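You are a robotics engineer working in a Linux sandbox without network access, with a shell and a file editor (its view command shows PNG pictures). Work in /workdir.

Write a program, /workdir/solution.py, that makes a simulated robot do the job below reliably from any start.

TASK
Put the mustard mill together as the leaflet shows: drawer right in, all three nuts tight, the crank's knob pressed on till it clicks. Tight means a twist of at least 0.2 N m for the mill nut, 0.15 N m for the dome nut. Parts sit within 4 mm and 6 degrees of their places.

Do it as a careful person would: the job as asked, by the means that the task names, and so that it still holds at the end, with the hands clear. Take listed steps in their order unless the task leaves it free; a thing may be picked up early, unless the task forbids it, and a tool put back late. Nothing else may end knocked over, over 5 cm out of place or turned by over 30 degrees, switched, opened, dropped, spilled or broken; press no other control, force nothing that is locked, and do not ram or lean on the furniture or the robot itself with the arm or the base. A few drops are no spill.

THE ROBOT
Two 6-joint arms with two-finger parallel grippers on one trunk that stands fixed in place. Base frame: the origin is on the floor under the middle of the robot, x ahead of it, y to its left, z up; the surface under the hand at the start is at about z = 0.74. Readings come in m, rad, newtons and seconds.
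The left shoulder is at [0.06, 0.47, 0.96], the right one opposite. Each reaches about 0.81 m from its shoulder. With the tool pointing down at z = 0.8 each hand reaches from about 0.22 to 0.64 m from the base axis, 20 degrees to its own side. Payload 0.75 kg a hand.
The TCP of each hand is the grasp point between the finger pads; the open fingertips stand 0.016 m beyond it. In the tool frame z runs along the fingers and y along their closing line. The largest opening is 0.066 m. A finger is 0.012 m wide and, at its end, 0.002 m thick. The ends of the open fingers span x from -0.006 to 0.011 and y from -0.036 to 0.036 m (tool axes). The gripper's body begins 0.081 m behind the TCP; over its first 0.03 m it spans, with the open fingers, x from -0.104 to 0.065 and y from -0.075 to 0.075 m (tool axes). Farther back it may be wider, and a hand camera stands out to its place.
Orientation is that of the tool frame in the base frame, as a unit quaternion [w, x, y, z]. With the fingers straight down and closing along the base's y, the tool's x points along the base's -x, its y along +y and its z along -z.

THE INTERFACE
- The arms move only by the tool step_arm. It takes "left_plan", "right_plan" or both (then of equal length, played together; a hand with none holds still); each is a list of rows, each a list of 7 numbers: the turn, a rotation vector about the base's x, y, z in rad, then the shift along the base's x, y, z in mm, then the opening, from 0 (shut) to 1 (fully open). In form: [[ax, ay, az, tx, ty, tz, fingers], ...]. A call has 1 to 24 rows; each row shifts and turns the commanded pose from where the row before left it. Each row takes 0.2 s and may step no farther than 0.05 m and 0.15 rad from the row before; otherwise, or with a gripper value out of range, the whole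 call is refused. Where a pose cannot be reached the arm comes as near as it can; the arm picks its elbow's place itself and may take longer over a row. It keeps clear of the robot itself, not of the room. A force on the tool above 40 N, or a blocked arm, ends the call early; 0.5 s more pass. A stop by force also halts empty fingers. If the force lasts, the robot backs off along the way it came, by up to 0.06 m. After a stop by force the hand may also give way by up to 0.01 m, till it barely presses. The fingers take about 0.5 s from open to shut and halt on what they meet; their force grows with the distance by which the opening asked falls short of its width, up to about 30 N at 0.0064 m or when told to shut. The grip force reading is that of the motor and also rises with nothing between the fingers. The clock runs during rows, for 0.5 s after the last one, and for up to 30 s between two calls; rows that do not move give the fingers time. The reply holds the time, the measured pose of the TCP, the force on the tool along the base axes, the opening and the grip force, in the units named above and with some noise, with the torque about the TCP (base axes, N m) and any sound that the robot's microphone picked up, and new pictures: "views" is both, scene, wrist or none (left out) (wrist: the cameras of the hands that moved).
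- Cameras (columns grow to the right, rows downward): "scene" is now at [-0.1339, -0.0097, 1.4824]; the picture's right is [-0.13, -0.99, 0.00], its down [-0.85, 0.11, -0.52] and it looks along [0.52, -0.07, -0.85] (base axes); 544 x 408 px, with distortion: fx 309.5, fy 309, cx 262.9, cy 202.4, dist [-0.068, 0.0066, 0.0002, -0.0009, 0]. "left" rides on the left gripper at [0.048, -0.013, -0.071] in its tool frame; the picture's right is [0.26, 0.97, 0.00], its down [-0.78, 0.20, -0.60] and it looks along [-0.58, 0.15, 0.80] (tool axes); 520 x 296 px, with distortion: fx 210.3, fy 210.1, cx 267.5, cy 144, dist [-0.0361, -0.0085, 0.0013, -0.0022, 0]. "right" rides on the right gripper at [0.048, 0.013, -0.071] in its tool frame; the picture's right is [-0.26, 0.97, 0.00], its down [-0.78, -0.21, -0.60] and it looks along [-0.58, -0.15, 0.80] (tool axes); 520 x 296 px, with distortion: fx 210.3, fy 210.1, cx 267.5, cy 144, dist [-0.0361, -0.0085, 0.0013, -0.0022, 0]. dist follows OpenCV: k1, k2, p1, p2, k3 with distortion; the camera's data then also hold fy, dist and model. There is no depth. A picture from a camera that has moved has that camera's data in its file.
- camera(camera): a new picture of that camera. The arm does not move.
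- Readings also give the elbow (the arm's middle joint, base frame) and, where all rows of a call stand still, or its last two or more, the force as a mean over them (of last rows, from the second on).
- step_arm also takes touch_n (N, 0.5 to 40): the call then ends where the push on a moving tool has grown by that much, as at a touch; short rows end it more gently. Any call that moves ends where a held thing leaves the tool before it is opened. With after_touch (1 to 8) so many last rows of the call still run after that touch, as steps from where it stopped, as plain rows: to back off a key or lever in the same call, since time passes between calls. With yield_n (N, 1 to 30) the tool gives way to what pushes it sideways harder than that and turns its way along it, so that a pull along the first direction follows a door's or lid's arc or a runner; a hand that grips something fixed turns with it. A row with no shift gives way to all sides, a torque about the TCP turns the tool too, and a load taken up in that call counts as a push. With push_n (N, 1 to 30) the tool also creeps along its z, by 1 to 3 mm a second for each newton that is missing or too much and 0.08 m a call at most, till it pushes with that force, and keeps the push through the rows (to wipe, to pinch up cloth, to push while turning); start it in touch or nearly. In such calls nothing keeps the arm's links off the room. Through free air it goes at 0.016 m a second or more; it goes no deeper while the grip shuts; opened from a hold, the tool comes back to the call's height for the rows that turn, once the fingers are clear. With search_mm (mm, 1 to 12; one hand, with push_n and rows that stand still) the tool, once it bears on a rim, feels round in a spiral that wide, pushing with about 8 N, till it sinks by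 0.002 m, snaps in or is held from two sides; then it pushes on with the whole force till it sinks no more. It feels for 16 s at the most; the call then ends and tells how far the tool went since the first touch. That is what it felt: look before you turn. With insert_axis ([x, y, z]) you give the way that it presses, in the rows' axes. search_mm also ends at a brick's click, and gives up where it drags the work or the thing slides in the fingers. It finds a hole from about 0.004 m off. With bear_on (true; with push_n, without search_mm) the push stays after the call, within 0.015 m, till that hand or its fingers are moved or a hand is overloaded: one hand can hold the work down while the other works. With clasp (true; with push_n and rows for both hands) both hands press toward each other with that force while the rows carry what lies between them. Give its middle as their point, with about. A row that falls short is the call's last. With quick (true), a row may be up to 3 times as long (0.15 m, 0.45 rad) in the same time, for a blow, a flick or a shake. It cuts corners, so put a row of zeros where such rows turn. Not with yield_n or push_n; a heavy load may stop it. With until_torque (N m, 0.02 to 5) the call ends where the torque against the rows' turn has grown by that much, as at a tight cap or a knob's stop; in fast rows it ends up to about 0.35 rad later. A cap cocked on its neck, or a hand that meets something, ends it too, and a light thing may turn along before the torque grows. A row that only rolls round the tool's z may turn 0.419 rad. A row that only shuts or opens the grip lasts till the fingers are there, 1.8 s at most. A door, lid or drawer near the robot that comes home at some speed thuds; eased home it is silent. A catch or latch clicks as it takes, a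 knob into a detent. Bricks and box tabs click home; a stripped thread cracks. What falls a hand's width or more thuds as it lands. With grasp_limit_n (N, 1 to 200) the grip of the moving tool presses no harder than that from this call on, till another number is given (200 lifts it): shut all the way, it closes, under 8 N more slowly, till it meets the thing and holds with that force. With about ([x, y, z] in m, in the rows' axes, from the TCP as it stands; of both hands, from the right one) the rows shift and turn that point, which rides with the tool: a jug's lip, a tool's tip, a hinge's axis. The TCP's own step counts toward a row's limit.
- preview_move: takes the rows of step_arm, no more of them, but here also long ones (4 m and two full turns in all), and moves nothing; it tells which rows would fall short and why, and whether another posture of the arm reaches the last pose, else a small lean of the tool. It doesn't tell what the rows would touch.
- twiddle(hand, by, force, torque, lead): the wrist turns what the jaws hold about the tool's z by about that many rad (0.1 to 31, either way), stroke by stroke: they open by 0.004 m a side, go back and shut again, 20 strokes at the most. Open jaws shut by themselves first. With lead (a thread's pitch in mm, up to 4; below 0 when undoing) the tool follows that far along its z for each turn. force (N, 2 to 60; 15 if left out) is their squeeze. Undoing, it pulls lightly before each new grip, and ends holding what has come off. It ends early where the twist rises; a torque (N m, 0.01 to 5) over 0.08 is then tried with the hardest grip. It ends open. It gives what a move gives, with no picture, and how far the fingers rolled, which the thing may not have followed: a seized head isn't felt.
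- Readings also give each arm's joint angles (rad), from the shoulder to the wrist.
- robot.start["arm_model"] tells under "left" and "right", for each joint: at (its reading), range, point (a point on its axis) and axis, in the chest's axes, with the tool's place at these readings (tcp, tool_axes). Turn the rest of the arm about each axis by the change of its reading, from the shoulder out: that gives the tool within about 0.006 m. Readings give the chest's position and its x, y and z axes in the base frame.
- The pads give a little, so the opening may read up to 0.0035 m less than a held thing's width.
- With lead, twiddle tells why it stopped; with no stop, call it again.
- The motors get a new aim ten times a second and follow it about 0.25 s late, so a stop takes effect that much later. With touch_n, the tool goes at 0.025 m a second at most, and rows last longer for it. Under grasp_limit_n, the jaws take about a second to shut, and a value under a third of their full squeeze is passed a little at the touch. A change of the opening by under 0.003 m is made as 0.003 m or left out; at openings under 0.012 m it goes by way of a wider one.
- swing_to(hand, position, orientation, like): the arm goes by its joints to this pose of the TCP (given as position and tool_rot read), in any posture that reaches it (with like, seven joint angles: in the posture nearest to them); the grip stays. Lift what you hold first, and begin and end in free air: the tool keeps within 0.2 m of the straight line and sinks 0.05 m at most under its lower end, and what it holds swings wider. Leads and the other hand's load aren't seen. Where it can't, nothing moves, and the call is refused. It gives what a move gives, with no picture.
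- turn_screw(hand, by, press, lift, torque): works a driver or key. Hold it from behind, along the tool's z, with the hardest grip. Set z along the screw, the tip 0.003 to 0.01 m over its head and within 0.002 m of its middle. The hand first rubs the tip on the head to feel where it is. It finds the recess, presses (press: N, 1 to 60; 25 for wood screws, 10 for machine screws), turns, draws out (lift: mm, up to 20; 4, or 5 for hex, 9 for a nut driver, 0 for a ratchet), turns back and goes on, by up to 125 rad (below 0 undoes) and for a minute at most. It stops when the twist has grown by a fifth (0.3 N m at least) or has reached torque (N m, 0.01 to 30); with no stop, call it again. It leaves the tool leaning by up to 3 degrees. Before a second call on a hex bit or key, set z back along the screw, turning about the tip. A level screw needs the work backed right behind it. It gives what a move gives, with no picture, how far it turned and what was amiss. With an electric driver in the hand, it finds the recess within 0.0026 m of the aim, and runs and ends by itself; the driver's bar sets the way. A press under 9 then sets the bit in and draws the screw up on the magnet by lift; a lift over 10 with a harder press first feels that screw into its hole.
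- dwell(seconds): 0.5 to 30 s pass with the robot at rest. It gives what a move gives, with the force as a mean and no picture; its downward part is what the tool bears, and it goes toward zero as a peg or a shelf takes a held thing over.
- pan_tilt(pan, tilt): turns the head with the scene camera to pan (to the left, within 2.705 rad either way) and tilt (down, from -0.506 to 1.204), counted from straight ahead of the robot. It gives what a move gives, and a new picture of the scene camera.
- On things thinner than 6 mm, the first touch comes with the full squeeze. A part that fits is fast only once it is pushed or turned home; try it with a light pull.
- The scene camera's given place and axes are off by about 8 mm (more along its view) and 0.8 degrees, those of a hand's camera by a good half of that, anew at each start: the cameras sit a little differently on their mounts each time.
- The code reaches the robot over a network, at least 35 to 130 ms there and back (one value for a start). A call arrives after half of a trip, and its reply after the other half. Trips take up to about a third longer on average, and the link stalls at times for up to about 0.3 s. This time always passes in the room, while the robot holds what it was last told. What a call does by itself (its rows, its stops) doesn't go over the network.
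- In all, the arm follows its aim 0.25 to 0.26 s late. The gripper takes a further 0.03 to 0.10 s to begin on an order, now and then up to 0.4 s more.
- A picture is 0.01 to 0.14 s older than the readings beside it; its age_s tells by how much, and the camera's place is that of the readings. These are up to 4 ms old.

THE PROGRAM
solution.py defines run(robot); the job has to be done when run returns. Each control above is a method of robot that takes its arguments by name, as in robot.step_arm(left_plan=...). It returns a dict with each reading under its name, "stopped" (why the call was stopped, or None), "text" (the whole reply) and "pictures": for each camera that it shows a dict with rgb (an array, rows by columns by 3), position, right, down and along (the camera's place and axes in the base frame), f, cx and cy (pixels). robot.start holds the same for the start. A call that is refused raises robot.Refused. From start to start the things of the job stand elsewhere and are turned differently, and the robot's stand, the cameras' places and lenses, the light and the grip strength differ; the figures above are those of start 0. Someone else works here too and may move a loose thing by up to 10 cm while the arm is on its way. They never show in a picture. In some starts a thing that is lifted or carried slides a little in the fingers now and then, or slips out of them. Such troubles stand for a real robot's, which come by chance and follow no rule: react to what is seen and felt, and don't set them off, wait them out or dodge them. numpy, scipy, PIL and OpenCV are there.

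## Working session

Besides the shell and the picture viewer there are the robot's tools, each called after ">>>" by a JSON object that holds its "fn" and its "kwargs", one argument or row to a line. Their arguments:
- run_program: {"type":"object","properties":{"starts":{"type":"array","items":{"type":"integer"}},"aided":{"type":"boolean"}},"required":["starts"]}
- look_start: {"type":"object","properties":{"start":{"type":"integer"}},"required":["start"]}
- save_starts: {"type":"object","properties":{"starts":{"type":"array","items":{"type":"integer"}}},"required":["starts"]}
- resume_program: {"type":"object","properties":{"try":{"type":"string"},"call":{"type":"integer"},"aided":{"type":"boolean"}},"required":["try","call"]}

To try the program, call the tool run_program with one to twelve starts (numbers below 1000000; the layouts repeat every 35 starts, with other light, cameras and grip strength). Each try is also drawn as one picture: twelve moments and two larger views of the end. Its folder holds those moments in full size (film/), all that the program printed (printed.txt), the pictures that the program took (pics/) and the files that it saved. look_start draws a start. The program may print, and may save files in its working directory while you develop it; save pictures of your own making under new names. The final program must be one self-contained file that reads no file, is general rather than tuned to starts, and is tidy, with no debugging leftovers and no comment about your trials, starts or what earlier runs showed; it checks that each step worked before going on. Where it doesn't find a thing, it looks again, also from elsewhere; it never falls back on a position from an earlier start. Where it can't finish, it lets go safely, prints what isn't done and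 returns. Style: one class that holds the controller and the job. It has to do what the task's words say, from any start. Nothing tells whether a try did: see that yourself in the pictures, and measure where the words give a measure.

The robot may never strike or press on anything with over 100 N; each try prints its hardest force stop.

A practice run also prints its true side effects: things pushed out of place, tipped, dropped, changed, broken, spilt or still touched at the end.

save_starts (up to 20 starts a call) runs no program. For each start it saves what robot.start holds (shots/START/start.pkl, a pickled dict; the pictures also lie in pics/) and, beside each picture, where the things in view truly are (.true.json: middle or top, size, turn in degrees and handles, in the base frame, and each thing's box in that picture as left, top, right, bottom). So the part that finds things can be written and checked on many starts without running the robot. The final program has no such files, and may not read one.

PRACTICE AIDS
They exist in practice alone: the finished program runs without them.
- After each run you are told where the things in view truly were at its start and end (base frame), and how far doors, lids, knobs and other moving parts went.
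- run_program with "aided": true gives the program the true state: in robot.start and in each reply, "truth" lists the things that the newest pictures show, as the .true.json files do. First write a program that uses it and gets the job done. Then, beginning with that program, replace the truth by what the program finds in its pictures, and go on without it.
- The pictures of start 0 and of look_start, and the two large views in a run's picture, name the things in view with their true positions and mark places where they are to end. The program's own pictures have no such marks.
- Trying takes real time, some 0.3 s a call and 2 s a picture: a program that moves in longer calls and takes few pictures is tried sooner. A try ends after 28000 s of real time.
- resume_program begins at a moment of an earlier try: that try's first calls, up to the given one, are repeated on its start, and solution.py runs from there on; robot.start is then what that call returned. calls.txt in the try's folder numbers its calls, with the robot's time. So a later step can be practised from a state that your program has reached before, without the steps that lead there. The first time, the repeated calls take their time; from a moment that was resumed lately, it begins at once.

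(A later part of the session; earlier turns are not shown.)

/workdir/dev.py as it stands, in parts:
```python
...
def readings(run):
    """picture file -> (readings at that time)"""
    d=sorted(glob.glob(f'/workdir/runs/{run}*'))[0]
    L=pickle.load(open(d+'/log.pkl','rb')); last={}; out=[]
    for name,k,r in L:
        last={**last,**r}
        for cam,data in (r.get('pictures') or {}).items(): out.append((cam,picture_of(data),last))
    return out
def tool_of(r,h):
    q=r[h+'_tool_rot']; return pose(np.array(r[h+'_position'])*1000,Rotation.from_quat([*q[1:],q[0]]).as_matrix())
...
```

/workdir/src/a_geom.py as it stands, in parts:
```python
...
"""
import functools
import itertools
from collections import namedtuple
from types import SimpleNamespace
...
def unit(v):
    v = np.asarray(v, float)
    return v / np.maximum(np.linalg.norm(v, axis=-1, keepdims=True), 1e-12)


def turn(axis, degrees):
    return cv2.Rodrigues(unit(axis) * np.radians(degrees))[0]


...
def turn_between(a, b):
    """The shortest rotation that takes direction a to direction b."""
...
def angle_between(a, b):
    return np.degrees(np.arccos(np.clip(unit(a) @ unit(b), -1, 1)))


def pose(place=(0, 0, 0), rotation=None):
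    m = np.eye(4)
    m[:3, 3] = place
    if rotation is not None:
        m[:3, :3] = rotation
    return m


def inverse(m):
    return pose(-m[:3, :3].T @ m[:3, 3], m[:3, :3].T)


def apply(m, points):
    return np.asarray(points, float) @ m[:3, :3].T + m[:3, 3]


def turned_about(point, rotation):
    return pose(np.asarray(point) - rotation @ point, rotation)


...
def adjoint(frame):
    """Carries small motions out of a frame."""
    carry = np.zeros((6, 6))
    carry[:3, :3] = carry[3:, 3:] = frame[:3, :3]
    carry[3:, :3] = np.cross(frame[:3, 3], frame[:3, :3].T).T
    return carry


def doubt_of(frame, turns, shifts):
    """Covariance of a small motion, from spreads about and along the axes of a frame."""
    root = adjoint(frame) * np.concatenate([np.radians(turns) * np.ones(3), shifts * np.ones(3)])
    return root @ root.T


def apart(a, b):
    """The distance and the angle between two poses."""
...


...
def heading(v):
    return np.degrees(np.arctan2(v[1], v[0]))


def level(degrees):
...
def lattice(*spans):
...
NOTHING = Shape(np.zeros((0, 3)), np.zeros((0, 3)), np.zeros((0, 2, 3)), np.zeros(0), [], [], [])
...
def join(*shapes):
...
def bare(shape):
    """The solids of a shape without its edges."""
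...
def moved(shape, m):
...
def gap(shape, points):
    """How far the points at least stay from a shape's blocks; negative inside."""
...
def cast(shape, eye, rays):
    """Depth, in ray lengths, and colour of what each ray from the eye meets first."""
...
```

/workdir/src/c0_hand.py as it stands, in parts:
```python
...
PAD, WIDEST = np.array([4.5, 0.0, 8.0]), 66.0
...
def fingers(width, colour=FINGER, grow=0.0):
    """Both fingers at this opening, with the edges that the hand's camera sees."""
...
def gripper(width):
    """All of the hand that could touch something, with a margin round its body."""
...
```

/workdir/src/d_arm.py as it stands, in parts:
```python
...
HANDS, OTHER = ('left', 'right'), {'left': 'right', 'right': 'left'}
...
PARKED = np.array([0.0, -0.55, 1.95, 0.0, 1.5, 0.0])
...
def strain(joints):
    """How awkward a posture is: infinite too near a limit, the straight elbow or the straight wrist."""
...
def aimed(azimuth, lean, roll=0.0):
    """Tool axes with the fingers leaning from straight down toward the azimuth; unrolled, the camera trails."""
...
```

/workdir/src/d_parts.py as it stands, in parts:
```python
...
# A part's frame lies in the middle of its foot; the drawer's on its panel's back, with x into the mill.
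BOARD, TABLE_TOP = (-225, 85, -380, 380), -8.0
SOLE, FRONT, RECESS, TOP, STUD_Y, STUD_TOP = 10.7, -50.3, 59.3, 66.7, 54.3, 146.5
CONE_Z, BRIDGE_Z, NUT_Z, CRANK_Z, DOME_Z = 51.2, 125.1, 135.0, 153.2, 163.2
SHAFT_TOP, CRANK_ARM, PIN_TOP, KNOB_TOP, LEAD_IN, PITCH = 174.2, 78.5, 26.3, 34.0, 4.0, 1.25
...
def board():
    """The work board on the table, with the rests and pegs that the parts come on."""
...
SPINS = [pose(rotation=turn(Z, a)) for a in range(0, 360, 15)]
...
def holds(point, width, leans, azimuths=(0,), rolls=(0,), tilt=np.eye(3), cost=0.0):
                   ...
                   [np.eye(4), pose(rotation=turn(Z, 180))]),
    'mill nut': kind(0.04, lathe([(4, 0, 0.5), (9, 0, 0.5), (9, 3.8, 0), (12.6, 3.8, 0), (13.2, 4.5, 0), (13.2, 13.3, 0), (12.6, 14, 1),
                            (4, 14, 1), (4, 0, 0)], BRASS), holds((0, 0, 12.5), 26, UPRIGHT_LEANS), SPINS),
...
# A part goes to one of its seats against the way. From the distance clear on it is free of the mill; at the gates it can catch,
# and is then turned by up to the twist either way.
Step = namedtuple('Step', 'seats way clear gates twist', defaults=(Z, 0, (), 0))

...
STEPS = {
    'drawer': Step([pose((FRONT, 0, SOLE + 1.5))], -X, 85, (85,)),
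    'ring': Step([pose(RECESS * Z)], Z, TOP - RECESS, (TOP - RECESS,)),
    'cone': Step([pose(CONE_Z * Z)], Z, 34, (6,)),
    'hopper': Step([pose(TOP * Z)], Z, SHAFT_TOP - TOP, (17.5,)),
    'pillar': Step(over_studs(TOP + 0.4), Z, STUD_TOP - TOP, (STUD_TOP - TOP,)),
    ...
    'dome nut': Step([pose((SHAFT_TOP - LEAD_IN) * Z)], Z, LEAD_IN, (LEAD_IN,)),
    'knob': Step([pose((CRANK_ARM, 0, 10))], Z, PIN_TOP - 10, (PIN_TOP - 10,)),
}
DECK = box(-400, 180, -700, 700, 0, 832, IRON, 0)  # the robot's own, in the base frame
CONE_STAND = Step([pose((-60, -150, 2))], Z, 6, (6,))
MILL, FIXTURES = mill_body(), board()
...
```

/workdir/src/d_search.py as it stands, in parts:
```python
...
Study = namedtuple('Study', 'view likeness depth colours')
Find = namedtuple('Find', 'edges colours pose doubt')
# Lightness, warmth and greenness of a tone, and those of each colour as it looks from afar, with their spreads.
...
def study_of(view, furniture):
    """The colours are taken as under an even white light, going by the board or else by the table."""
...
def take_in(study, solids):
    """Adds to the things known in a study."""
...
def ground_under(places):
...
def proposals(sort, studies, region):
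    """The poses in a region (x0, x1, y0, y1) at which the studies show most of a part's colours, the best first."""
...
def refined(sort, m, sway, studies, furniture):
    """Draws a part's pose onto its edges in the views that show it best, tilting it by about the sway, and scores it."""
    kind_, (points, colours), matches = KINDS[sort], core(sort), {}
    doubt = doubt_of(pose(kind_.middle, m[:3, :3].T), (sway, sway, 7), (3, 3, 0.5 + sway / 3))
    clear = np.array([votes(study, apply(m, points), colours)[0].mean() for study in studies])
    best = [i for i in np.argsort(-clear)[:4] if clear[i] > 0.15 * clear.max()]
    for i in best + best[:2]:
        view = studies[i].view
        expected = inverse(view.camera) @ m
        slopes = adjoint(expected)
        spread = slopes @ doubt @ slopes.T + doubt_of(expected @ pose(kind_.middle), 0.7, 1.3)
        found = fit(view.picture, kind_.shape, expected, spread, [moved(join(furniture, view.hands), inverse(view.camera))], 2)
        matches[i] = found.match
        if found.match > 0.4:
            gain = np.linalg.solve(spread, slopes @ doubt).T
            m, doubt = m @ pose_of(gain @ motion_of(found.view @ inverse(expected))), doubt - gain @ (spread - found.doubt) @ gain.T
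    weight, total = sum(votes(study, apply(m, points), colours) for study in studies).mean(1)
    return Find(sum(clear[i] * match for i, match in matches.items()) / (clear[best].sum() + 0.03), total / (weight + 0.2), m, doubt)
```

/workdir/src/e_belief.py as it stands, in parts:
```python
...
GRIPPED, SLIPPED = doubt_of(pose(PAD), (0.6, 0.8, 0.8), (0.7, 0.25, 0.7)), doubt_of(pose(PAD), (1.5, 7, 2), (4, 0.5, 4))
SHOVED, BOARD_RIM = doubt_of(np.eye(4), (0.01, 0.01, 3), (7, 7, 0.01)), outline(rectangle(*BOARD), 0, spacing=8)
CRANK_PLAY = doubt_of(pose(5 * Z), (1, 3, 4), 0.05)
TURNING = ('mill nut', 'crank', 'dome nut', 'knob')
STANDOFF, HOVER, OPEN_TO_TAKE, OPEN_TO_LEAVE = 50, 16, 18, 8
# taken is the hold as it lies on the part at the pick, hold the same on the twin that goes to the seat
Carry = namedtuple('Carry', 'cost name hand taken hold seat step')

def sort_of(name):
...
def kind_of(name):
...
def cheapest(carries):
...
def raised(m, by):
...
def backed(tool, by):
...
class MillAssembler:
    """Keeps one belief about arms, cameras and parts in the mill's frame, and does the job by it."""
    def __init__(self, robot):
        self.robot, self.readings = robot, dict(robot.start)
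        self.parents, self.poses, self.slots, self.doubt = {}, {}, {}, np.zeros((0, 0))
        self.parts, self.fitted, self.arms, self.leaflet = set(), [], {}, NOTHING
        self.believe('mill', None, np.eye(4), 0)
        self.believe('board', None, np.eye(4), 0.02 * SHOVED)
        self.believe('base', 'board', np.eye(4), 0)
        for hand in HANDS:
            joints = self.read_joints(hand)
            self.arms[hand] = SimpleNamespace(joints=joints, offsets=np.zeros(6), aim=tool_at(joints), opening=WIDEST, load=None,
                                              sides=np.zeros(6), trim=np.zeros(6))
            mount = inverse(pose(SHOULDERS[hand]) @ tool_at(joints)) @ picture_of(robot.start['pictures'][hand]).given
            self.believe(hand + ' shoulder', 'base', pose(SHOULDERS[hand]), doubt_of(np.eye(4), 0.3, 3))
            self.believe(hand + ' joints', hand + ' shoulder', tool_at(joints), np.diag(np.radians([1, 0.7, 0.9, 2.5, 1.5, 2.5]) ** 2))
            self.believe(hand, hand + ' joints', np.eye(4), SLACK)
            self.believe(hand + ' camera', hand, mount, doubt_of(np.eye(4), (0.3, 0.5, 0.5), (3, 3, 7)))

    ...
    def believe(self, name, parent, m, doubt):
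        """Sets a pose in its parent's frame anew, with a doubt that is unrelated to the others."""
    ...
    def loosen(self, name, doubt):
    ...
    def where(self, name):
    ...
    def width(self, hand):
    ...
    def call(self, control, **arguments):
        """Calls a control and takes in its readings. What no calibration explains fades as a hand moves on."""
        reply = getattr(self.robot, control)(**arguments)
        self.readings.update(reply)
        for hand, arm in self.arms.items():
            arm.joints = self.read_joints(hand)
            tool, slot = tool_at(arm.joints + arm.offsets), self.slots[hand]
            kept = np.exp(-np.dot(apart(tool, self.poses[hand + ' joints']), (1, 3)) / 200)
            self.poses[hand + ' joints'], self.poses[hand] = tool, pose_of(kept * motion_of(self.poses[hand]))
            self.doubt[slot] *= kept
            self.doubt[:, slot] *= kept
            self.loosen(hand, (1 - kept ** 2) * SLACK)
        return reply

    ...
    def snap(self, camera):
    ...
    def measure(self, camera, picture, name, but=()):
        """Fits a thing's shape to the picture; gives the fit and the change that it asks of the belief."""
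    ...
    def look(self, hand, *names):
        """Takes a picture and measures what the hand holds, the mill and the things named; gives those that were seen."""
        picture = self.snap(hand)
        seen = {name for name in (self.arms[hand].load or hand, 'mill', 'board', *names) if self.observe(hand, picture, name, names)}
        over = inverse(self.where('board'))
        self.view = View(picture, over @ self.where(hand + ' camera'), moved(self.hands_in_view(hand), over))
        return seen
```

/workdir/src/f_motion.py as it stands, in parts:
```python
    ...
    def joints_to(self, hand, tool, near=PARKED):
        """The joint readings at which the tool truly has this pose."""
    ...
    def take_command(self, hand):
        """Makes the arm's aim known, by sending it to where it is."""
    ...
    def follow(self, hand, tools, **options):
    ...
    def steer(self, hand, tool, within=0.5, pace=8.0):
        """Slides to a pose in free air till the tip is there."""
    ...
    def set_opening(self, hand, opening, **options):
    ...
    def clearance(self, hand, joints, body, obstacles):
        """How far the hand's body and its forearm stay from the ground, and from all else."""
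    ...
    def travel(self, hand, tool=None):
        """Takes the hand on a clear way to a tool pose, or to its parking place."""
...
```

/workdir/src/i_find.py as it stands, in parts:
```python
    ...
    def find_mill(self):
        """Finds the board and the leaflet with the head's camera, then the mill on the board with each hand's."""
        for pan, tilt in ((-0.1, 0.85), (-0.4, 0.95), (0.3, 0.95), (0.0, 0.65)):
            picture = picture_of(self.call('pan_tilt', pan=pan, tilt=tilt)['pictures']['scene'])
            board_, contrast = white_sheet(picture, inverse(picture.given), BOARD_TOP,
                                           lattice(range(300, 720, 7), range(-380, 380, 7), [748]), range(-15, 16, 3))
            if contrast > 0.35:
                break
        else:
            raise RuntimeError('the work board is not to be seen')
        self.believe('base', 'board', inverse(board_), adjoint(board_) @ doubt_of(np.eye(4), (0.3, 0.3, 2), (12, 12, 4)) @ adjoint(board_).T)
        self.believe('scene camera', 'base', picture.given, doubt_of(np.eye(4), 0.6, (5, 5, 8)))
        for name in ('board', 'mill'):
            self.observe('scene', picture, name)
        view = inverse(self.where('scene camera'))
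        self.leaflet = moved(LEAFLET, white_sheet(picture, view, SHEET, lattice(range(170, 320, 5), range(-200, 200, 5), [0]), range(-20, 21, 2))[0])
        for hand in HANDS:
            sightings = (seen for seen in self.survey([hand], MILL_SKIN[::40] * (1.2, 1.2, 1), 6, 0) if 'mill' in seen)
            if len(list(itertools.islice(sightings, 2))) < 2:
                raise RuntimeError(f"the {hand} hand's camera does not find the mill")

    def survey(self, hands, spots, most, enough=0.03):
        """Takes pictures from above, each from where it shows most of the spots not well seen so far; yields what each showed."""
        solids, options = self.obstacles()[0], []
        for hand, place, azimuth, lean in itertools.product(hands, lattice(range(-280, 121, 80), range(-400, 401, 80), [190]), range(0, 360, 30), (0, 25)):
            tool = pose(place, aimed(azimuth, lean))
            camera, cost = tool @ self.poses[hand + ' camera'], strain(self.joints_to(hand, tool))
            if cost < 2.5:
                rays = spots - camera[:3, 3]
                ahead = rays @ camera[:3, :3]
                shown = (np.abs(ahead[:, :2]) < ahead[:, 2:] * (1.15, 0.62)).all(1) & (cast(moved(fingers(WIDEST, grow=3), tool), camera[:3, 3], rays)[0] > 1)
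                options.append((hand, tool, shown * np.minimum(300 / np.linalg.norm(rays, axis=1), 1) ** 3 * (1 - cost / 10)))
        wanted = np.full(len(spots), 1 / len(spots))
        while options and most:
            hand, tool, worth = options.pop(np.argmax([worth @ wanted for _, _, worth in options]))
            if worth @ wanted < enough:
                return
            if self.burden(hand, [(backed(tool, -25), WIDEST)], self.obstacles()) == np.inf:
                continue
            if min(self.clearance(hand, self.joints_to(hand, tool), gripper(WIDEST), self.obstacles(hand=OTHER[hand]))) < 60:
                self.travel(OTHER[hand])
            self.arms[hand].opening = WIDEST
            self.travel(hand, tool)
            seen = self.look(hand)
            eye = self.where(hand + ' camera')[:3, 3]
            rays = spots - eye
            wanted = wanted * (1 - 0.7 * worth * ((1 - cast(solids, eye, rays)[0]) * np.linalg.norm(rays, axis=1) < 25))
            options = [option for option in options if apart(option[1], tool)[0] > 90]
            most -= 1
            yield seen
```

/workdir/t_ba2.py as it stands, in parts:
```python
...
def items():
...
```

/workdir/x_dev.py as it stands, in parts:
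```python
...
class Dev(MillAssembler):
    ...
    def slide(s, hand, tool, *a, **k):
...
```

```bash
cd /workdir && grep -h "true \[" runs/031_start4/log.txt runs/031_start8/log.txt | sed 's/  */ /g; s/\[ /[/g' | cut -c1-150; grep -l "TROUBLE" runs/*/log.txt; grep -h "TROUBLE\|refind" runs/*/log.txt | cut -c1-160 | head -30
```

```text
[59 102s] ASIDE cone: true [-60. -151. 63.] yaw -31.0 tilt 0 | believed [-59.3 -150.6 64.2] tilt 0.7 yaw 44
[85 142s] drawer: true [-24. 1. 30.] yaw -90.0 tilt 0 | believed [-23.1 0.5 31.5] tilt 3.3 yaw 0
[114 190s] ring: true [-1. 1. 72.] yaw -77.0 tilt 0 | believed [0. 0.4 72. ] tilt 0.6 yaw 15
[150 244s] cone: true [-1. 0. 112.] yaw -107.0 tilt 0 | believed [0.1 -0.2 113.6] tilt 0.7 yaw 15
[182 293s] hopper: true [1. -2. 92.] yaw -75.0 tilt 0 | believed [2.1 -1.4 91.7] tilt 0.6 yaw 0
[214 344s] pillar 1: true [0. -54. 96.] yaw -171.0 tilt 0 | believed [1. -53.6 95.7] tilt 2.0 yaw 75
[236 379s] ASIDE pillar 2: true [-192. 1. 29.] yaw -106.0 tilt 0 | believed [-191.5 1.7 27.8] tilt 0.8 yaw 90
[266 423s] pillar 2: true [0. 54. 96.] yaw -75.0 tilt 0 | believed [2. 53.2 95.7] tilt 0.7 yaw -74
[285 451s] ASIDE bridge: true [-196. 95. 5.] yaw -90.0 tilt 0 | believed [-195.2 95.8 6.4] tilt 2.1 yaw -180
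[335 522s] bridge: true [-1. 1. 130.] yaw -90.0 tilt 0 | believed [0.4 -0.4 130.4] tilt 0.7 yaw -1
[368 571s] crank: true [-34. 21. 161.] yaw 149.0 tilt 9 | believed [-30.6 24.2 166.6] tilt 2.9 yaw 141
[398 621s] dome nut: true [0. 0. 179.] yaw 75.0 tilt 0 | believed [0.8 -0.1 180. ] tilt 1.0 yaw 45
[41 75s] drawer: true [-24. -1. 30.] yaw -90.0 tilt 0 | believed [-22.5 -1. 32.1] tilt 3.9 yaw -0
[80 142s] ring: true [0. 1. 72.] yaw 72.0 tilt 0 | believed [1. 0.3 72.1] tilt 0.7 yaw 15
[113 189s] cone: true [1. 0. 112.] yaw 1.0 tilt 0 | believed [3.1 -0.2 112.8] tilt 0.5 yaw 15
[148 246s] hopper: true [-1. 1. 92.] yaw 106.0 tilt 0 | believed [0.9 2.1 91.5] tilt 1.1 yaw 1
[181 294s] pillar 1: true [0. -54. 96.] yaw -90.0 tilt 0 | believed [0.5 -53.2 95.6] tilt 1.0 yaw 75
[203 328s] ASIDE pillar 2: true [-192. 58. 29.] yaw 44.0 tilt 0 | believed [-191. 60. 27.1] tilt 0.2 yaw 90
[238 380s] pillar 2: true [-1. 54. 96.] yaw 15.0 tilt 0 | believed [0.5 53.8 95.3] tilt 0.3 yaw -90
[280 440s] bridge: true [0. 0. 130.] yaw -89.0 tilt 0 | believed [1. 0.2 130.1] tilt 0.3 yaw -179
[305 478s] ASIDE crank: true [-195. 123. 13.] yaw 90.0 tilt 0 | believed [-193.7 121.3 14. ] tilt 1.0 yaw 90
[340 534s] crank: true [-26. 29. 161.] yaw 132.0 tilt 9 | believed [-26.2 24.9 167.6] tilt 5.6 yaw 138
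[372 581s] dome nut: true [0. 0. 179.] yaw 164.0 tilt 0 | believed [2. 1.1 178.8] tilt 0.4 yaw 45
runs/019_start32/log.txt
runs/019_start8/log.txt
runs/023_start8/log.txt
runs/028_start8/log.txt
runs/031_start4/log.txt
runs/031_start8/log.txt
[113 169s] TROUBLE the hopper is not in the hand
[118 178s] refind hopper moved 20 -4.0 0
[48 95s] TROUBLE the ring is not where it was
[54 106s] refind ring moved 70 97.0 0
[19 47s] TROUBLE the drawer is not where it was
[25 57s] refind drawer moved 80 -91.0 0
[60 113s] TROUBLE the right arm stopped in row 5 (right hand): the held thing left the tool; the commanded pose is now the measured one
[15 699s] TROUBLE the left arm stopped in row 5 (left hand): the held thing left the tool; the commanded pose is now the measured one
[20 706s] refind crank moved 60 -7.0 0
[34 725s] TROUBLE the grip missed the crank
[40 738s] refind crank moved 7 -4.0 0
[56 759s] TROUBLE the left arm is out of reach
[62 772s] refind crank moved 17 -5.0 0
[78 792s] TROUBLE the left arm is out of reach
[84 804s] refind crank moved 13 -4.0 7
[27 54s] TROUBLE the cone is not in the hand
[33 66s] refind cone moved 28 -12.0 0
[46 92s] TROUBLE the ring is not where it was
[52 102s] refind ring moved 70 102.0 0
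```

```bash
cd /workdir && cp -r src old/src_v5 && cp x_dev.py old/x_dev_v5.py && python3 - <<'EOF'
import re
def sub(path, old, new, count=1):
    s = open(path).read(); assert s.count(old) >= 1, (path, old); open(path, 'w').write(s.replace(old, new, count))

# ---- parts
p='src/d_parts.py'
sub(p, '''# and is then turned by up to the twist either way.
Step = namedtuple('Step', 'seats way clear gates twist', defaults=(Z, 0, (), 0))''',
'''# and is then turned by up to the twist either way. The seats are on the thing named last.
Step = namedtuple('Step', 'seats way clear gates twist on', defaults=(Z, 0, (), 0, 'mill'))''')
sub(p, "'knob': Step([pose((CRANK_ARM, 0, 10))], Z, PIN_TOP - 10, (PIN_TOP - 10,)),\n}",
 "'knob': Step([pose((CRANK_ARM, 0, 10))], Z, PIN_TOP - 10, (PIN_TOP - 10,), on='crank'),\n}\n"
 "# The parts, the most striking first, and for each nut the height and the twist in N m at which it is tight.\n"
 "PARTS = ('drawer', 'hopper', 'crank', 'bridge', 'ring', 'knob', 'mill nut 1', 'mill nut 2', 'cone', 'pillar 1', 'pillar 2', 'dome nut')\n"
 "THREADS = {'mill nut': (NUT_Z, 0.2), 'dome nut': (DOME_Z, 0.25)}\n"
 "CRANK_SHOWN, CRANK_HELD = 270, 100  # its azimuth in the leaflet, and while the left hand keeps it from turning with its nut")
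sub(p, "CONE_STAND = Step([pose((-60, -150, 2))], Z, 6, (6,))", "CONE_STAND = pose((-60, -150, 2))")

# ---- search
p='src/d_search.py'
sub(p, "Find = namedtuple('Find', 'edges colours pose doubt')", "Find = namedtuple('Find', 'score pose doubt')")
sub(p, '''    return Find(sum(clear[i] * match for i, match in matches.items()) / (clear[best].sum() + 0.03), total / (weight + 0.2), m, doubt)''',
'''    match = sum(clear[i] * match for i, match in matches.items()) / (clear[best].sum() + 0.03)
    return Find(match + 0.5 * total / (weight + 0.2), m, doubt)''')

# ---- belief
p='src/e_belief.py'
sub(p, '''        self.parts, self.fitted, self.arms, self.leaflet = set(), [], {}, NOTHING
''', '''        self.parts, self.fitted, self.done, self.arms, self.leaflet = set(), [], [], {}, NOTHING
        self.view, self.tried, self.sounds, self.chance = None, Counter(), [], np.random.default_rng(0)
''')
sub(p, "opening=WIDEST, load=None,\n", "opening=WIDEST, load=None,\n")
sub(p, '''        self.readings.update(reply)
''', '''        self.readings.update(reply)
        self.sounds.append(str(reply.get('heard')))
''')
sub(p, '''        picture = self.snap(hand)
        seen =''', '''        picture = self.snap(hand)
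        if 'crank' in names and 'crank' in self.fitted:
            self.loosen('crank', CRANK_PLAY)
        seen =''')
sub(p, "Carry = namedtuple('Carry', 'cost name hand taken hold seat step')", "Carry = namedtuple('Carry', 'cost name hand number taken seat step')")
sub(p, "# taken is the hold as it lies on the part at the pick, hold the same on the twin that goes to the seat", "# The hold of this number lies on the part as taken at the pick, and as listed on the twin that goes to the seat.")
sub('src/a_geom.py', 'from collections import namedtuple', 'from collections import Counter, namedtuple')
EOF
cat > src/g_handle.py <<'EOF'
    # ------------------------------------------------------------ choosing holds

    def burden(self, hand, stations, obstacles, bound=np.inf):
        """How hard it is for the hand to take up these (tool pose, opening); infinite if it can't, or if over the bound."""
        postures = [self.joints_to(hand, tool) for tool, _ in stations]
        cost, rooms = max(map(strain, postures)), np.full(2, np.inf)
        for joints, (_, opening) in zip(postures, stations):
            if cost >= bound or rooms.min() < 1.5:
                return np.inf
            rooms = np.minimum(rooms, self.clearance(hand, joints, gripper(round(opening)), obstacles))
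        return cost + 4 * np.exp((1.5 - rooms) / 3).sum() if rooms.min() >= 1.5 else np.inf

    def easiest(self, hand, options, stations_of, obstacles):
        """Of several tool poses the index of the one whose stations are easiest, and its burden."""
        strains = [strain(self.joints_to(hand, tool)) for tool in options]
        best, least = None, np.inf
        for i in np.argsort(strains):
            if strains[i] < least:
                cost = self.burden(hand, stations_of(options[i]), obstacles, least)
                best, least = (i, cost) if cost < least else (best, least)
        return best, least

    def takings(self, name, lying_at, obstacles, among=None):
        """For each (hand, number of the hold) that can pick the part up: the burden, and the hold as it lies on the part."""
        kind_, found = kind_of(name), {}
        for hand, number in itertools.product(HANDS, range(len(kind_.holds))) if among is None else among:
            hold = kind_.holds[number]
            twins, opening = [twin @ hold.tool for twin in kind_.twins], min(hold.width + OPEN_TO_TAKE, WIDEST)
            best, cost = self.easiest(hand, [lying_at @ tool for tool in twins], lambda tool: [
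                (backed(tool, back), opening) for back in (0, 15, STANDOFF)] + [(raised(tool, 25), opening)], obstacles)
            if best is not None:
                found[hand, number] = cost + hold.cost + self.tried[name, hand, number], twins[best]
        return found

    def placings(self, name, step, obstacles, among=None):
        """For each (hand, number of the hold) that can bring the part to one of the step's seats: the burden, and the seat."""
        kind_, found, far = kind_of(name), {}, step.clear + HOVER
        seats = [seat @ twin for seat in step.seats for twin in kind_.twins[:len(SPINS)]]
        lane = [pose(out * step.way) for out in np.linspace(far, 0, int(far / 25) + 1, endpoint=False)]
        lane += [pose(rotation=turn(Z, side * step.twist)) for side in (1, -1) if step.twist > 5]
        for hand, number in itertools.product(HANDS, range(len(kind_.holds))) if among is None else among:
            hold = kind_.holds[number]
            opening = min(hold.width + OPEN_TO_LEAVE, WIDEST)
            best, cost = self.easiest(hand, [seat @ hold.tool for seat in seats], lambda tool: [
                (backed(tool, back), opening) for back in (0, 15, 30, STANDOFF)] + [(out @ tool, hold.width) for out in lane], obstacles)
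            if best is not None:
                found[hand, number] = cost, seats[best]
        return found

    def best_carry(self, name, takings, placings, step):
        return cheapest(Carry(takings[key][0] + cost, name, *key, takings[key][1], seat, step)
                        for key, (cost, seat) in placings.items() if key in takings)

    def free_places(self, name, obstacles):
        """Steps that set a part down on the board where it is in nothing's way; those in reach of both hands first."""
        kind_, (solids, points), board = kind_of(name), obstacles, self.where('board')
        spots = apply(board, list(itertools.product(range(BOARD[0] + 30, BOARD[1] - 30, 30), range(-300, 301, 30), [0])))
        room = cKDTree(points * (1, 1, 0)).query(spots)[0]
        if 'drawer' not in [name, *self.fitted]:
            room[np.abs(spots[:, 1]) < 120] = 0
        if name == 'cone' and np.linalg.norm(self.offset(name, board @ CONE_STAND)) > 10:
            yield Step([board @ CONE_STAND], Z, 6, (6,), on='board')
        sideways = np.abs(spots[:, 1] - self.where('base')[1, 3])
        for i in np.argsort(sideways / 4 + spots[:, 0] / 8 - np.minimum(room, 70)):
            for yaw in range(0, 360 // len(kind_.twins), 30):
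                seat = pose(spots[i], turn(Z, yaw)) @ kind_.rests[0]
                part = apply(seat, kind_.skin)
                if room[i] > 25 and gap(solids, part) > 8 and (apply(inverse(board), part)[:, 0] > BOARD[0]).all() and (
                        cKDTree(part[::5]).query(points[::3], distance_upper_bound=15)[0] > 15).all():
                    yield Step([seat], on='board')

    def plan_aside(self, name, takings, onward, obstacles):
        """The best carry to a free place from which one of the onward holds can take the part, with the cost of both; or None."""
        options = []
        for step in itertools.islice(self.free_places(name, obstacles), 150):
            further = self.takings(name, step.seats[0], obstacles, onward)
            carry = further and self.best_carry(name, takings, self.placings(name, step, obstacles, takings), step)
            if carry:
                options.append(carry._replace(cost=carry.cost + min(cost + onward[key][0] for key, (cost, _) in further.items())))
            if len(options) == 6 or options and step.gates:
                break
        return cheapest(options)

    def step_for(self, name):
        """The part's step in the mill's frame, less the seat that its like has taken."""
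        step = STEPS[sort_of(name)]
        under = pose(CRANK_Z * Z, turn(Z, self.crank_heading())) if step.on == 'crank' and 'crank' in self.fitted else np.eye(4)
        taken = [self.where(other)[:3, 3] for other in self.fitted if other != name and sort_of(other) == sort_of(name)]
        return step._replace(seats=[under @ seat for seat in step.seats if all(np.linalg.norm(seat[:3, 3] - at) > 40 for at in taken)])

    def plan(self, name):
        """The next carry: of the part to its seat, or else to where it can be held better, or else of what is in its way."""
        step, place = self.step_for(name), self.where(name)
        loose = sorted(self.parts - {name, *self.fitted}, key=lambda other: min(
            np.linalg.norm(self.offset(other, m)) for m in (place, pose(step.clear * step.way) @ step.seats[0])))
        for without in [[]] + [[other] for other in loose[:4]] + [loose[:2], loose[:4]]:
            obstacles = self.obstacles(but=[name, *without])
            takings, placings = self.takings(name, place, obstacles), self.placings(name, step, obstacles)
            carry = self.best_carry(name, takings, placings, step)
            if takings and placings and (not carry or carry.cost > 7):
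                carry = cheapest([carry, self.plan_aside(name, takings, placings, obstacles)])
            if carry and not without:
                return carry
            for other in without if carry else []:
                obstacles = self.obstacles(but=[other])
                onward = self.placings(other, self.step_for(other), obstacles)
                carry = self.plan_aside(other, self.takings(other, self.where(other), obstacles), onward, obstacles)
                if carry:
                    return carry._replace(cost=carry.cost + 20)
        return None

    # ------------------------------------------------------------ picking and placing

    def offset(self, name, seat):
        return self.where(name)[:3, 3] - seat[:3, 3]

    def shortfall(self, name):
        """How far a part is from the nearest of its seats, along its way and across it."""
        step = self.step_for(name)
        offset = min((self.offset(name, seat) for seat in step.seats), key=np.linalg.norm)
        return offset @ step.way, np.linalg.norm(np.cross(offset, step.way))

    def tool_for(self, hand, part):
        """The tool's pose that gives the held part this pose."""
        return part @ inverse(self.poses[self.arms[hand].load])

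    def lift(self, hand):
        """Draws the held part out of the mill the way it went in, or else up from where it lies."""
        step = STEPS[sort_of(self.arms[hand].load)]
        along, across = self.shortfall(self.arms[hand].load)
        shift = (step.clear + HOVER - along) * step.way if across < 9 and -15 < along < step.clear + 5 else 30 * Z
        self.slide(hand, pose(shift) @ self.where(hand), free=False)

    def pick(self, carry):
        """Closes in on the part by sight, grips it and lifts it."""
        name, hand, arm, hold = carry.name, carry.hand, self.arms[carry.hand], kind_of(carry.name).holds[carry.number]
        arm.opening = min(hold.width + OPEN_TO_TAKE, WIDEST)
        self.travel(hand, backed(self.where(name) @ carry.taken, STANDOFF))
        self.loosen(name, doubt_of(pose(kind_of(name).middle, self.where(name)[:3, :3].T), (0.5, 0.5, 2), (1.5, 1.5, 0.5)))
        for back in (22, 0):
            if name not in self.look(hand, name):
                raise RuntimeError(f'the {name} is not where it was')
            if not back:
                self.slide(hand, backed(self.where(name) @ carry.taken, 5))
            self.steer(hand, backed(self.where(name) @ carry.taken, back), 1.5 if back else 0.7)
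        self.set_opening(hand, 0)
        if not -4.5 < self.width(hand) - hold.width < 2.5:
            raise RuntimeError(f'the grip missed the {name}')
        slip = inverse(self.where(hand)) @ self.where(name) @ carry.taken
        slip[1, 3] = 0
        self.believe(name, hand, slip @ inverse(hold.tool), adjoint(hold.tool) @ GRIPPED @ adjoint(hold.tool).T)
        arm.load, arm.grip, arm.origin = name, self.width(hand), self.where(name)
        self.lift(hand)
        if name not in self.look(hand):
            raise RuntimeError(f'the {name} is not seen in the hand')

    def post(self, hand, target, across, lean=55, back=90, tools=()):
        """Posts a free hand where its camera sees the target across a direction, clear of the other hand's tool poses."""
        obstacles, best, least = self.obstacles(hand=OTHER[hand], tools=tools), None, np.inf
        for azimuth, steeper, farther in itertools.product(range(-180, 180, 15), (25, 10, -5, -20), (0, 40, 80)):
            tool = backed(pose(target, aimed(azimuth, lean - steeper)), back + farther)
            joints, eye = self.joints_to(hand, tool), (tool @ self.poses[hand + ' camera'])[:3, 3]
            cost = strain(joints) + (farther + abs(steeper)) / 40 + 5 * (unit(across) @ unit(target - eye)) ** 2
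            if cost < least and min(self.clearance(hand, joints, gripper(WIDEST), obstacles)) > 30 and (
                    (1 - cast(obstacles[0], eye, (target - eye)[None])[0][0]) * np.linalg.norm(target - eye) < 60):
                best, least = tool, cost
        if best is not None:
            self.arms[hand].opening = WIDEST
            self.travel(hand, best)
        return best is not None

    def pass_gate(self, name, seat, step, gate, before, watcher):
        """Brings the held part past a gate; where it catches, it feels round for the way in, backs off and tries again."""
        hand, way, across = self.parents[name], step.way, np.cross(Y, step.way)
        depth = max(gate - 6, -2)

        def tool(out, aside, twist=0):
            return self.tool_for(hand, pose(out * way + aside[0] * Y + aside[1] * across) @ seat @ pose(rotation=turn(Z, twist)))

        for attempt in range(8):
            aside = level(137.5 * attempt) * np.sqrt(max(attempt - 1, 0))
            for out, camera in ((8, hand), (5, watcher), (2.5, None)):
                if camera:
                    self.look(camera, *[name] * (camera != hand), *['crank'] * (step.on == 'crank'))
                self.slide(hand, tool(min(gate + out, before), aside), 5, free=before > gate + 20)
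            self.slide(hand, tool(depth, aside), 3, free=False)
            if self.offset(name, seat) @ way > (gate + max(depth, 0)) / 2:
                shares = np.linspace(0, 1, 18 + step.twist)[1:]
                self.follow(hand, [tool(depth, aside + 1.6 * np.sin(np.pi * s) * level(40 * i), step.twist * np.sin(2 * np.pi * s))
                                   for i, s in enumerate(shares)], free=False)
            if self.offset(name, seat) @ way < (gate + max(depth, 0)) / 2:
                return
            self.slide(hand, tool(min(gate + 13, before), aside), 5, free=False)
        raise RuntimeError(f'the {name} does not go in')

    def place(self, hand, seat, step):
        """Takes the held part to its seat, with the other hand watching where it has to fit; gives the hands that see it."""
        name, watcher, before = self.arms[hand].load, hand, np.inf
        self.travel(hand, self.tool_for(hand, pose((step.clear + HOVER) * step.way) @ seat))
        if step.gates:
            tools = [self.tool_for(hand, seat @ pose(rotation=turn(Z, side * step.twist))) for side in (1, -1)]
            target = seat[:3, 3] + (step.gates[-1] + 5) * step.way
            if self.post(OTHER[hand], target, target - self.where(hand + ' camera')[:3, 3], tools=tools + [backed(tools[0], STANDOFF)]):
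                watcher = OTHER[hand]
                self.look(watcher, name)
        self.look(hand)
        if step.clear > max(step.gates, default=0) + 5:
            self.steer(hand, self.tool_for(hand, pose((step.clear + 5) * step.way) @ seat), 1.0)
        for gate in step.gates:
            self.pass_gate(name, seat, step, gate, before, watcher)
            before = gate - 1
        for out in [3] * (before > 7) + [-2]:
            self.slide(hand, self.tool_for(hand, pose(out * step.way) @ seat), free=False)
        return sorted({hand, watcher})

    def draw_back(self, hand, opening):
        self.set_opening(hand, opening)
        self.slide(hand, backed(self.where(hand), STANDOFF), free=False)

    def let_go(self, hand, on):
        """Opens the fingers a little and draws them back; the part stays on the thing named."""
        arm, name = self.arms[hand], self.arms[hand].load
        self.believe(name, on, inverse(self.where(on)) @ self.where(name), doubt_of(pose(kind_of(name).middle), 1.5, 1.2))
        arm.load = None
        self.draw_back(hand, self.width(hand) + OPEN_TO_LEAVE + 1.5)

    def move(self, carry):
        """Carries a part, and looks whether it has come to rest as planned."""
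        name, hand = carry.name, carry.hand
        self.travel(OTHER[hand])
        self.unsure = name
        self.tried[name, hand, carry.number] += 1
        self.pick(carry)
        cameras = self.place(hand, carry.seat, carry.step)
        self.let_go(hand, carry.step.on)
        if name == 'crank' and carry.step.on == 'mill':
            self.believe(name, 'mill', self.where(name) @ CRANK_DROOP, 3 * CRANK_PLAY + doubt_of(np.eye(4), 0, 1))
        if not [camera for camera in cameras if name in self.look(camera, name)]:
            raise RuntimeError(f'the {name} is not where it was put')
        self.unsure = None

EOF
cat > src/h_screw.py <<'EOF'
    # ------------------------------------------------------------ screwing and pressing

    def easy_run(self, hand, tools, opening, obstacles):
        """Through how many of the tool poses, from the first on, the hand can go at ease; less a little for the strain."""
        joints, count = self.joints_to(hand, tools[0]), 0
        for tool in tools:
            joints = self.joints_to(hand, tool, PARKED if joints is None else joints)
            if strain(joints) > 3 or min(self.clearance(hand, joints, gripper(opening), obstacles)) < 2:
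                break
            count += 1 - strain(joints) / 3 / len(tools)
        return count

    def longest_arc(self, hand, tool_of, opening, obstacles):
        """The longest clockwise run of azimuths, up to 150 degrees, through which the hand can go at ease."""
        best, start = np.zeros(0), 180
        while start > -180:
            azimuths = start - 5 * np.arange(31)
            count = int(np.ceil(self.easy_run(hand, [tool_of(azimuth) for azimuth in azimuths], opening, obstacles)))
            best, start = max(best, azimuths[:count], key=len), start - 5 * (count + 1)
        return best

    def twist_after(self, hand, name, tools):
        """Goes through the tool poses; gives the torque then read against a clockwise turn of the nut, in N m."""
        self.follow(hand, tools, free=False)
        lever = (self.where(hand)[:3, 3] - self.where(name)[:3, 3]) / 1000
        return (self.readings[hand + '_ft_torque'] + np.cross(lever, self.readings[hand + '_force']))[2]

    def tighten(self, name, hands):
        """Runs a nut down its thread stroke by stroke, till two grips in a row have met the twist at which it is tight.

        A first stroke with open fingers tells how much of the twist read is the arm's own friction.
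        """
        (seat_z, tight), opening, marks = THREADS[sort_of(name)], 36, [name] + ['crank'] * ('crank' in self.fitted)

        def tool(azimuth, lean, z=None):
            x, y, now = self.where(name)[:3, 3]
            return pose((x, y, 12.5 + (now if z is None else z)), aimed(azimuth, lean)) @ pose(-PAD)

        arcs = [(self.longest_arc(hand, lambda azimuth: tool(azimuth, lean, seat_z + 1), opening,
                                  self.obstacles([name], OTHER[hand] if len(hands) == 1 else None)), hand, lean)
                for hand in hands for lean in (0, 15, 25, 30, 35, 40, 45, 50)]
        arc, hand, lean = max(arcs, key=lambda option: len(option[0]))
        if len(arc) < 7:
            raise RuntimeError(f'no hand can turn the {name}')
        if len(hands) > 1:
            self.travel(OTHER[hand])
        self.arms[hand].opening, self.unsure = opening, name
        self.travel(hand, backed(tool(arc[0], lean), 30))
        if name not in self.look(hand, *marks):
            raise RuntimeError(f'the {name} is not on its thread')
        self.steer(hand, tool(arc[0], lean), 1.5)
        legs = np.array_split(arc[1:], len(arc) // 3)
        friction = [self.twist_after(hand, name, [tool(azimuth, lean) for azimuth in leg]) for leg in legs]
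        first, turned, reached, firm = self.where(name)[2, 3], 0, arc[-1], 0
        self.note('friction', hand, lean, arc[0], arc[-1], np.array(friction) * 100)
        while firm < 2:
            if turned > 3600 or turned > 1080 and self.where(name)[2, 3] > max(first - PITCH, seat_z + 3):
                raise RuntimeError(f'the {name} does not get tight')
            self.follow(hand, [tool(azimuth, lean) for azimuth in arc[::-1] if azimuth > reached])
            self.steer(hand, tool(arc[0], lean), 1.5)
            self.look(hand, *marks)
            self.steer(hand, tool(arc[0], lean), 0.8)
            self.set_opening(hand, 0)
            if not 21 < self.width(hand) < 28.5:
                raise RuntimeError(f'the grip missed the {name}')
            top, twists = self.where(name)[2, 3], []
            for leg, own in zip(legs, friction):
                sunk = top - (1.5 if turned < 400 else 0.5)
                twists.append(self.twist_after(hand, name, [tool(azimuth, lean, sunk) for azimuth in leg]) - own)
                if len(twists) > 1 and min(twists[-2:]) > 0.7 * tight:
                    break
            reached, firm = leg[-1], firm + 1 if max(twists) > tight and top < seat_z + 3.5 else 0
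            turned += arc[0] - reached
            self.set_opening(hand, opening)
            self.poses[name][2, 3] = max(top - PITCH * (arc[0] - reached) / 360, seat_z)
            self.loosen(name, doubt_of(np.eye(4), 0, (0.03, 0.03, 0.25)))
            self.look(hand, *marks)
            self.note('STROKE', turned, f'gap {top - seat_z:.2f}', (np.array(twists) * 100).round().astype(int), truth=marks)
        self.draw_back(hand, opening)
        self.unsure = None

    def crank_heading(self):
        return heading(self.where('crank')[:3, 0]) % 360

    def lead_crank(self, goal, hands):
        """Turns the crank toward an azimuth, as far as one of the hands can, with the open fingers astride its end; gives that hand."""
        def tool(azimuth, lean, skew):
            return pose(CRANK_ARM * level(azimuth) + (CRANK_Z - 2) * Z, aimed(azimuth + 180 + skew, lean)) @ pose(-PAD)

        def way():
            return np.linspace(self.crank_heading(), goal, int(abs(goal - self.crank_heading()) / 4) + 2)

        obstacles = self.obstacles(but=['crank', 'knob'])
        runs = {(hand, lean, skew): self.easy_run(hand, [backed(tool(way()[0], lean, skew), STANDOFF)] + [
            tool(azimuth, lean, skew) for azimuth in way()], 40, obstacles) - abs(skew) / 200 - abs(lean - 58) / 100
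            for hand in hands for lean in (45, 58, 70) for skew in (-30, -15, 0, 15, 30)}
        hand, *slant = best = max(runs, key=runs.get)
        self.note('LEAD', best, runs[best], len(way()))
        if runs[best] < 1:
            raise RuntimeError('no hand can turn the crank')
        end = way()[min(round(runs[best] - 0.6), len(way())) - 1]
        self.travel(OTHER[hand])
        self.arms[hand].opening = 40
        self.travel(hand, backed(tool(self.crank_heading(), *slant), STANDOFF))
        for back in (25, 0):
            self.find_crank(hand)
            self.steer(hand, backed(tool(self.crank_heading(), *slant), back), 1.0)
        self.set_opening(hand, 28 if 'knob' in self.fitted else 25)
        goal, start = end, self.crank_heading()
        self.follow(hand, [tool(azimuth, *slant) for azimuth in way()], free=False)
        self.poses['crank'] = pose(rotation=turn(Z, end - start)) @ self.poses['crank']
        self.look(hand, 'crank')
        return hand

    def find_crank(self, hand):
        """Looks how the crank on the mill stands, all round if it is not as thought."""
        if 'crank' in self.look(hand, 'crank'):
            return
        last, kept, picture = self.poses['crank'], self.doubt.copy(), self.view.picture
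        matches = {}
        for swing in range(0, 360, 10):
            self.poses['crank'] = pose(rotation=turn(Z, swing)) @ last
            found = self.measure(hand, picture, 'crank')[0]
            matches[swing] = found.match * min(found.count / 60, 1)
        self.poses['crank'] = pose(rotation=turn(Z, max(matches, key=matches.get))) @ last
        if max(matches.values()) < 0.5 or 'crank' not in self.look(hand, 'crank'):
            self.poses['crank'] = last
            raise RuntimeError('the crank is not to be seen')

    def point_crank(self):
        """Turns the crank to where the leaflet shows it."""
        for _ in range(6):
            if abs(self.crank_heading() - CRANK_SHOWN) < 2:
                return
            hand = self.lead_crank(CRANK_SHOWN, HANDS)
            self.draw_back(hand, 40)
            self.find_crank(hand)
        raise RuntimeError('the crank does not stay as the leaflet shows it')

    def press_knob(self):
        """Presses on the knob with the shut fingertips, harder and harder till it clicks."""
        def tool(azimuth, lean, above):
            top = self.where('knob')[:3, 3] + (KNOB_TOP + above) * Z
            return pose(top, aimed(azimuth, lean)) @ pose((-PAD[0] - 5 * (lean > 0), 0, -15))

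        obstacles = self.obstacles(but=['knob'])
        cost, hand, *slant = min(
            (self.burden(hand, [(tool(azimuth, lean, above), 0) for above in (-8, 25)], obstacles) + lean / 10, hand, azimuth, lean)
            for hand, lean, azimuth in itertools.product(HANDS, (0, 15, 25, 35, 45), range(0, 360, 15)))
        self.note('PRESS', cost, hand, slant)
        if cost == np.inf:
            raise RuntimeError('no hand can press the knob')
        self.travel(OTHER[hand])
        self.arms[hand].opening, self.unsure = WIDEST, 'knob'
        self.travel(hand, tool(*slant, 25))
        if 'knob' not in self.look(hand, 'crank', 'knob'):
            raise RuntimeError('the knob is not on its pin')
        self.set_opening(hand, 0)
        self.steer(hand, tool(*slant, 5), 0.7)
        self.slide(hand, tool(*slant, -1), 3, free=False)
        for force in range(4, 53, 4):
            self.follow(hand, [tool(*slant, -1)] * 2, free=False, force=-force * Z)
            self.note('force', force, np.array(self.readings[hand + '_force']))
            if self.clicked() or self.readings[hand + '_force'][2] > 33:
                break
        self.slide(hand, tool(*slant, 25), free=False)
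        self.set_opening(hand, WIDEST)
        if 'knob' not in self.look(hand, 'crank', 'knob') or not self.clicked():
            raise RuntimeError('the knob does not click')
        self.unsure = None

    def clicked(self):
        return any(word in sound for sound in self.sounds for word in ('snap', 'click'))

EOF
python3 - <<'EOF'
s=open('/workdir/src/i_find.py').read()
head=s[:s.index("    def survey(")]
head=head.replace("MILL_SKIN[::40] * (1.2, 1.2, 1), 6, 0)", "MILL_SKIN[::40] * (1.2, 1.2, 1), 6, 0)")
head=head.replace('''        for pan, tilt in (''','''        for hand in HANDS:
            self.take_command(hand)
            self.travel(hand)
        for pan, tilt in (''')
open('/workdir/src/i_find.py','w').write(head+'''    def survey(self, hands, spots, most, enough):
        """Takes pictures from above, each from where it shows most of the spots not well seen so far; yields what each showed."""
        solids, options = self.obstacles()[0], []
        places = lattice(range(-280, 121, 80), range(-400, 401, 80), [190]) + self.chance.uniform(-20, 20, 3) * (1, 1, 0)
        for hand, place, azimuth, lean in itertools.product(hands, places, range(0, 360, 30), (0, 25)):
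            tool = pose(place, aimed(azimuth, lean))
            camera, cost = tool @ self.poses[hand + ' camera'], strain(self.joints_to(hand, tool))
            if cost < 2.5:
                rays = spots - camera[:3, 3]
                ahead = rays @ camera[:3, :3]
                shown = (np.abs(ahead[:, :2]) < ahead[:, 2:] * (1.15, 0.62)).all(1)
                shown &= cast(moved(fingers(WIDEST, grow=3), tool), camera[:3, 3], rays)[0] > 1
                options.append((hand, tool, shown * np.minimum(300 / np.linalg.norm(rays, axis=1), 1) ** 3 * (1 - cost / 10)))
        wanted = np.where(ground_under(spots)[:, 2] < 0, 0.5, 1)
        while options and most:
            hand, tool, worth = options.pop(np.argmax([worth @ wanted for _, _, worth in options]))
            if worth @ wanted < enough:
                return
            if self.burden(hand, [(backed(tool, -25), WIDEST)], self.obstacles()) == np.inf:
                continue
            if min(self.clearance(hand, self.joints_to(hand, tool), gripper(WIDEST), self.obstacles(hand=OTHER[hand]))) < 60:
                self.travel(OTHER[hand])
            self.arms[hand].opening = WIDEST
            self.travel(hand, tool)
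            seen = self.look(hand)
            eye = self.where(hand + ' camera')[:3, 3]
            rays = spots - eye
            wanted = wanted * (1 - 0.7 * worth * ((1 - cast(solids, eye, rays)[0]) * np.linalg.norm(rays, axis=1) < 25))
            options = [option for option in options if apart(option[1], tool)[0] > 90]
            most -= 1
            yield seen

    def lie_of(self, name):
        """A part's pose over the board."""
        return inverse(self.where('board')) @ self.where(name)

    def best_find(self, name, guesses, studies, sway=None):
        furniture, sort = moved(self.furniture([name]), inverse(self.where('board'))), sort_of(name)
        finds = [refined(sort, m, sway or (10 if sort == 'crank' or 0.1 < abs(m[2, 2]) < 0.9 else 0.5), studies, furniture) for m in guesses]
        self.note_finds(name, finds)
        return max(finds, key=lambda find: find.score, default=Find(0, None, None))

    def search(self, names, region):
        """Surveys a region and takes each part to be where it fits best, the plain cases first; gives the scores."""
        spots = lattice(np.arange(*region[:2], 35) + 10, np.arange(*region[2:], 35) + 10, [10])
        views = [self.view for _ in self.survey(HANDS, spots, 16, 4)]
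        studies, scores = [study_of(view, moved(self.furniture(), inverse(self.where('board')))) for view in views], {}
        for least, name in itertools.product((0.9, 0.5), names):
            if name not in scores and studies:
                guesses = [self.lie_of(name)] if name in self.poses else []
                find = self.best_find(name, guesses + list(itertools.islice(proposals(sort_of(name), studies, region), 7)), studies)
                if find.score > least:
                    scores[name] = find.score
                    self.parts.add(name)
                    self.believe(name, 'board', find.pose, find.doubt + doubt_of(pose(kind_of(name).middle), 1, 1))
                    for study in studies:
                        take_in(study, moved(bare(kind_of(name).shape), find.pose))
        return scores

    def inspect(self, name):
        """Looks closely at a part from two sides and settles how it lies; tells whether it is there."""
        middle, m, views = kind_of(name).middle, self.lie_of(name), []
        target, across = apply(self.where(name), middle), m[:3, 1]
        for _ in range(2):
            for hand in sorted(HANDS, key=lambda hand: np.linalg.norm(self.where(hand + ' shoulder')[:3, 3] - target)):
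                self.travel(OTHER[hand])
                if self.post(hand, target, across, 25, 50):
                    self.look(hand)
                    views.append(self.view)
                    across = (target - self.where(hand + ' camera')[:3, 3]) * (1, 1, 0)
                    break
        if not views:
            return True
        studies = [study_of(view, moved(self.furniture([name]), inverse(self.where('board')))) for view in views]
        tilts = [np.eye(3)] + [turn(axis, 12) for axis in (X, -X, Y, -Y)]
        ends = [np.eye(3), turn(Y, 180)][:1 + (name == 'knob' and m[2, 2] < 0.9)]
        find = self.best_find(name, [m @ turned_about(middle, end @ tilt) for end in ends for tilt in tilts], studies, 6)
        if find.score > 0.7:
            self.believe(name, 'board', find.pose, find.doubt + doubt_of(pose(middle), 1, 1))
        return find.score > 0.7

    def find_parts(self):
        """Searches for the parts that are missing: round where they were last, then all over the table and from other places."""
        for attempt in range(5):
            missing, region = [name for name in PARTS if name not in self.parts], SEARCHED
            if not missing:
                return
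            if attempt < 2 and all(name in self.poses for name in missing):
                last = np.array([apply(self.lie_of(name), kind_of(name).middle)[:2] for name in missing])
                region = np.stack([last.min(0) - 125, last.max(0) + 125], 1).ravel()
            for name, score in self.search(missing, region).items():
                plain = score > 1 and name not in ('crank', 'bridge') and abs(self.poses[name][2, 2]) > 0.99
                if not plain and not self.inspect(name):
                    self.parts.remove(name)
        if len(self.parts) < len(PARTS):
            raise RuntimeError(f'the {missing[0]} is not to be found')

''')
EOF
cat > src/j_job.py <<'EOF'
    # ------------------------------------------------------------ the job

    def seated(self, name):
        """Whether a part is on its seat; a nut, anywhere on its thread."""
        along, across = self.shortfall(name)
        deepest, leeway = -12 if sort_of(name) in THREADS else -4, 16 if sort_of(name) in TURNING else 6
        return deepest < along < 3.5 and across < 4 and angle_between(self.where(name)[:3, 2], Z) < leeway

    def secure(self, name):
        """Takes a seated part to be one with the mill, and screws or presses it home if it needs that."""
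        if name not in self.fitted:
            step, m = self.step_for(name), self.where(name)
            seat = min(step.seats, key=lambda seat: np.linalg.norm(self.offset(name, seat)))[:3, 3]
            place = (*seat[:2], m[2, 3]) if sort_of(name) in TURNING else m[:3, 3] * (1, 1, 0) + seat * Z
            m = pose(place, m[:3, :3] if name == 'crank' else turn_between(m[:3, 2], Z) @ m[:3, :3])
            self.believe(name, step.on, inverse(self.where(step.on)) @ m, doubt_of(np.eye(4), 0.3, (0.5, 0.5, 0.5)))
            self.fitted.append(name)
        if sort_of(name) == 'mill nut':
            self.tighten(name, HANDS)
        elif name == 'dome nut':
            self.lead_crank(CRANK_HELD, ['left'])
            self.tighten(name, ['right'])
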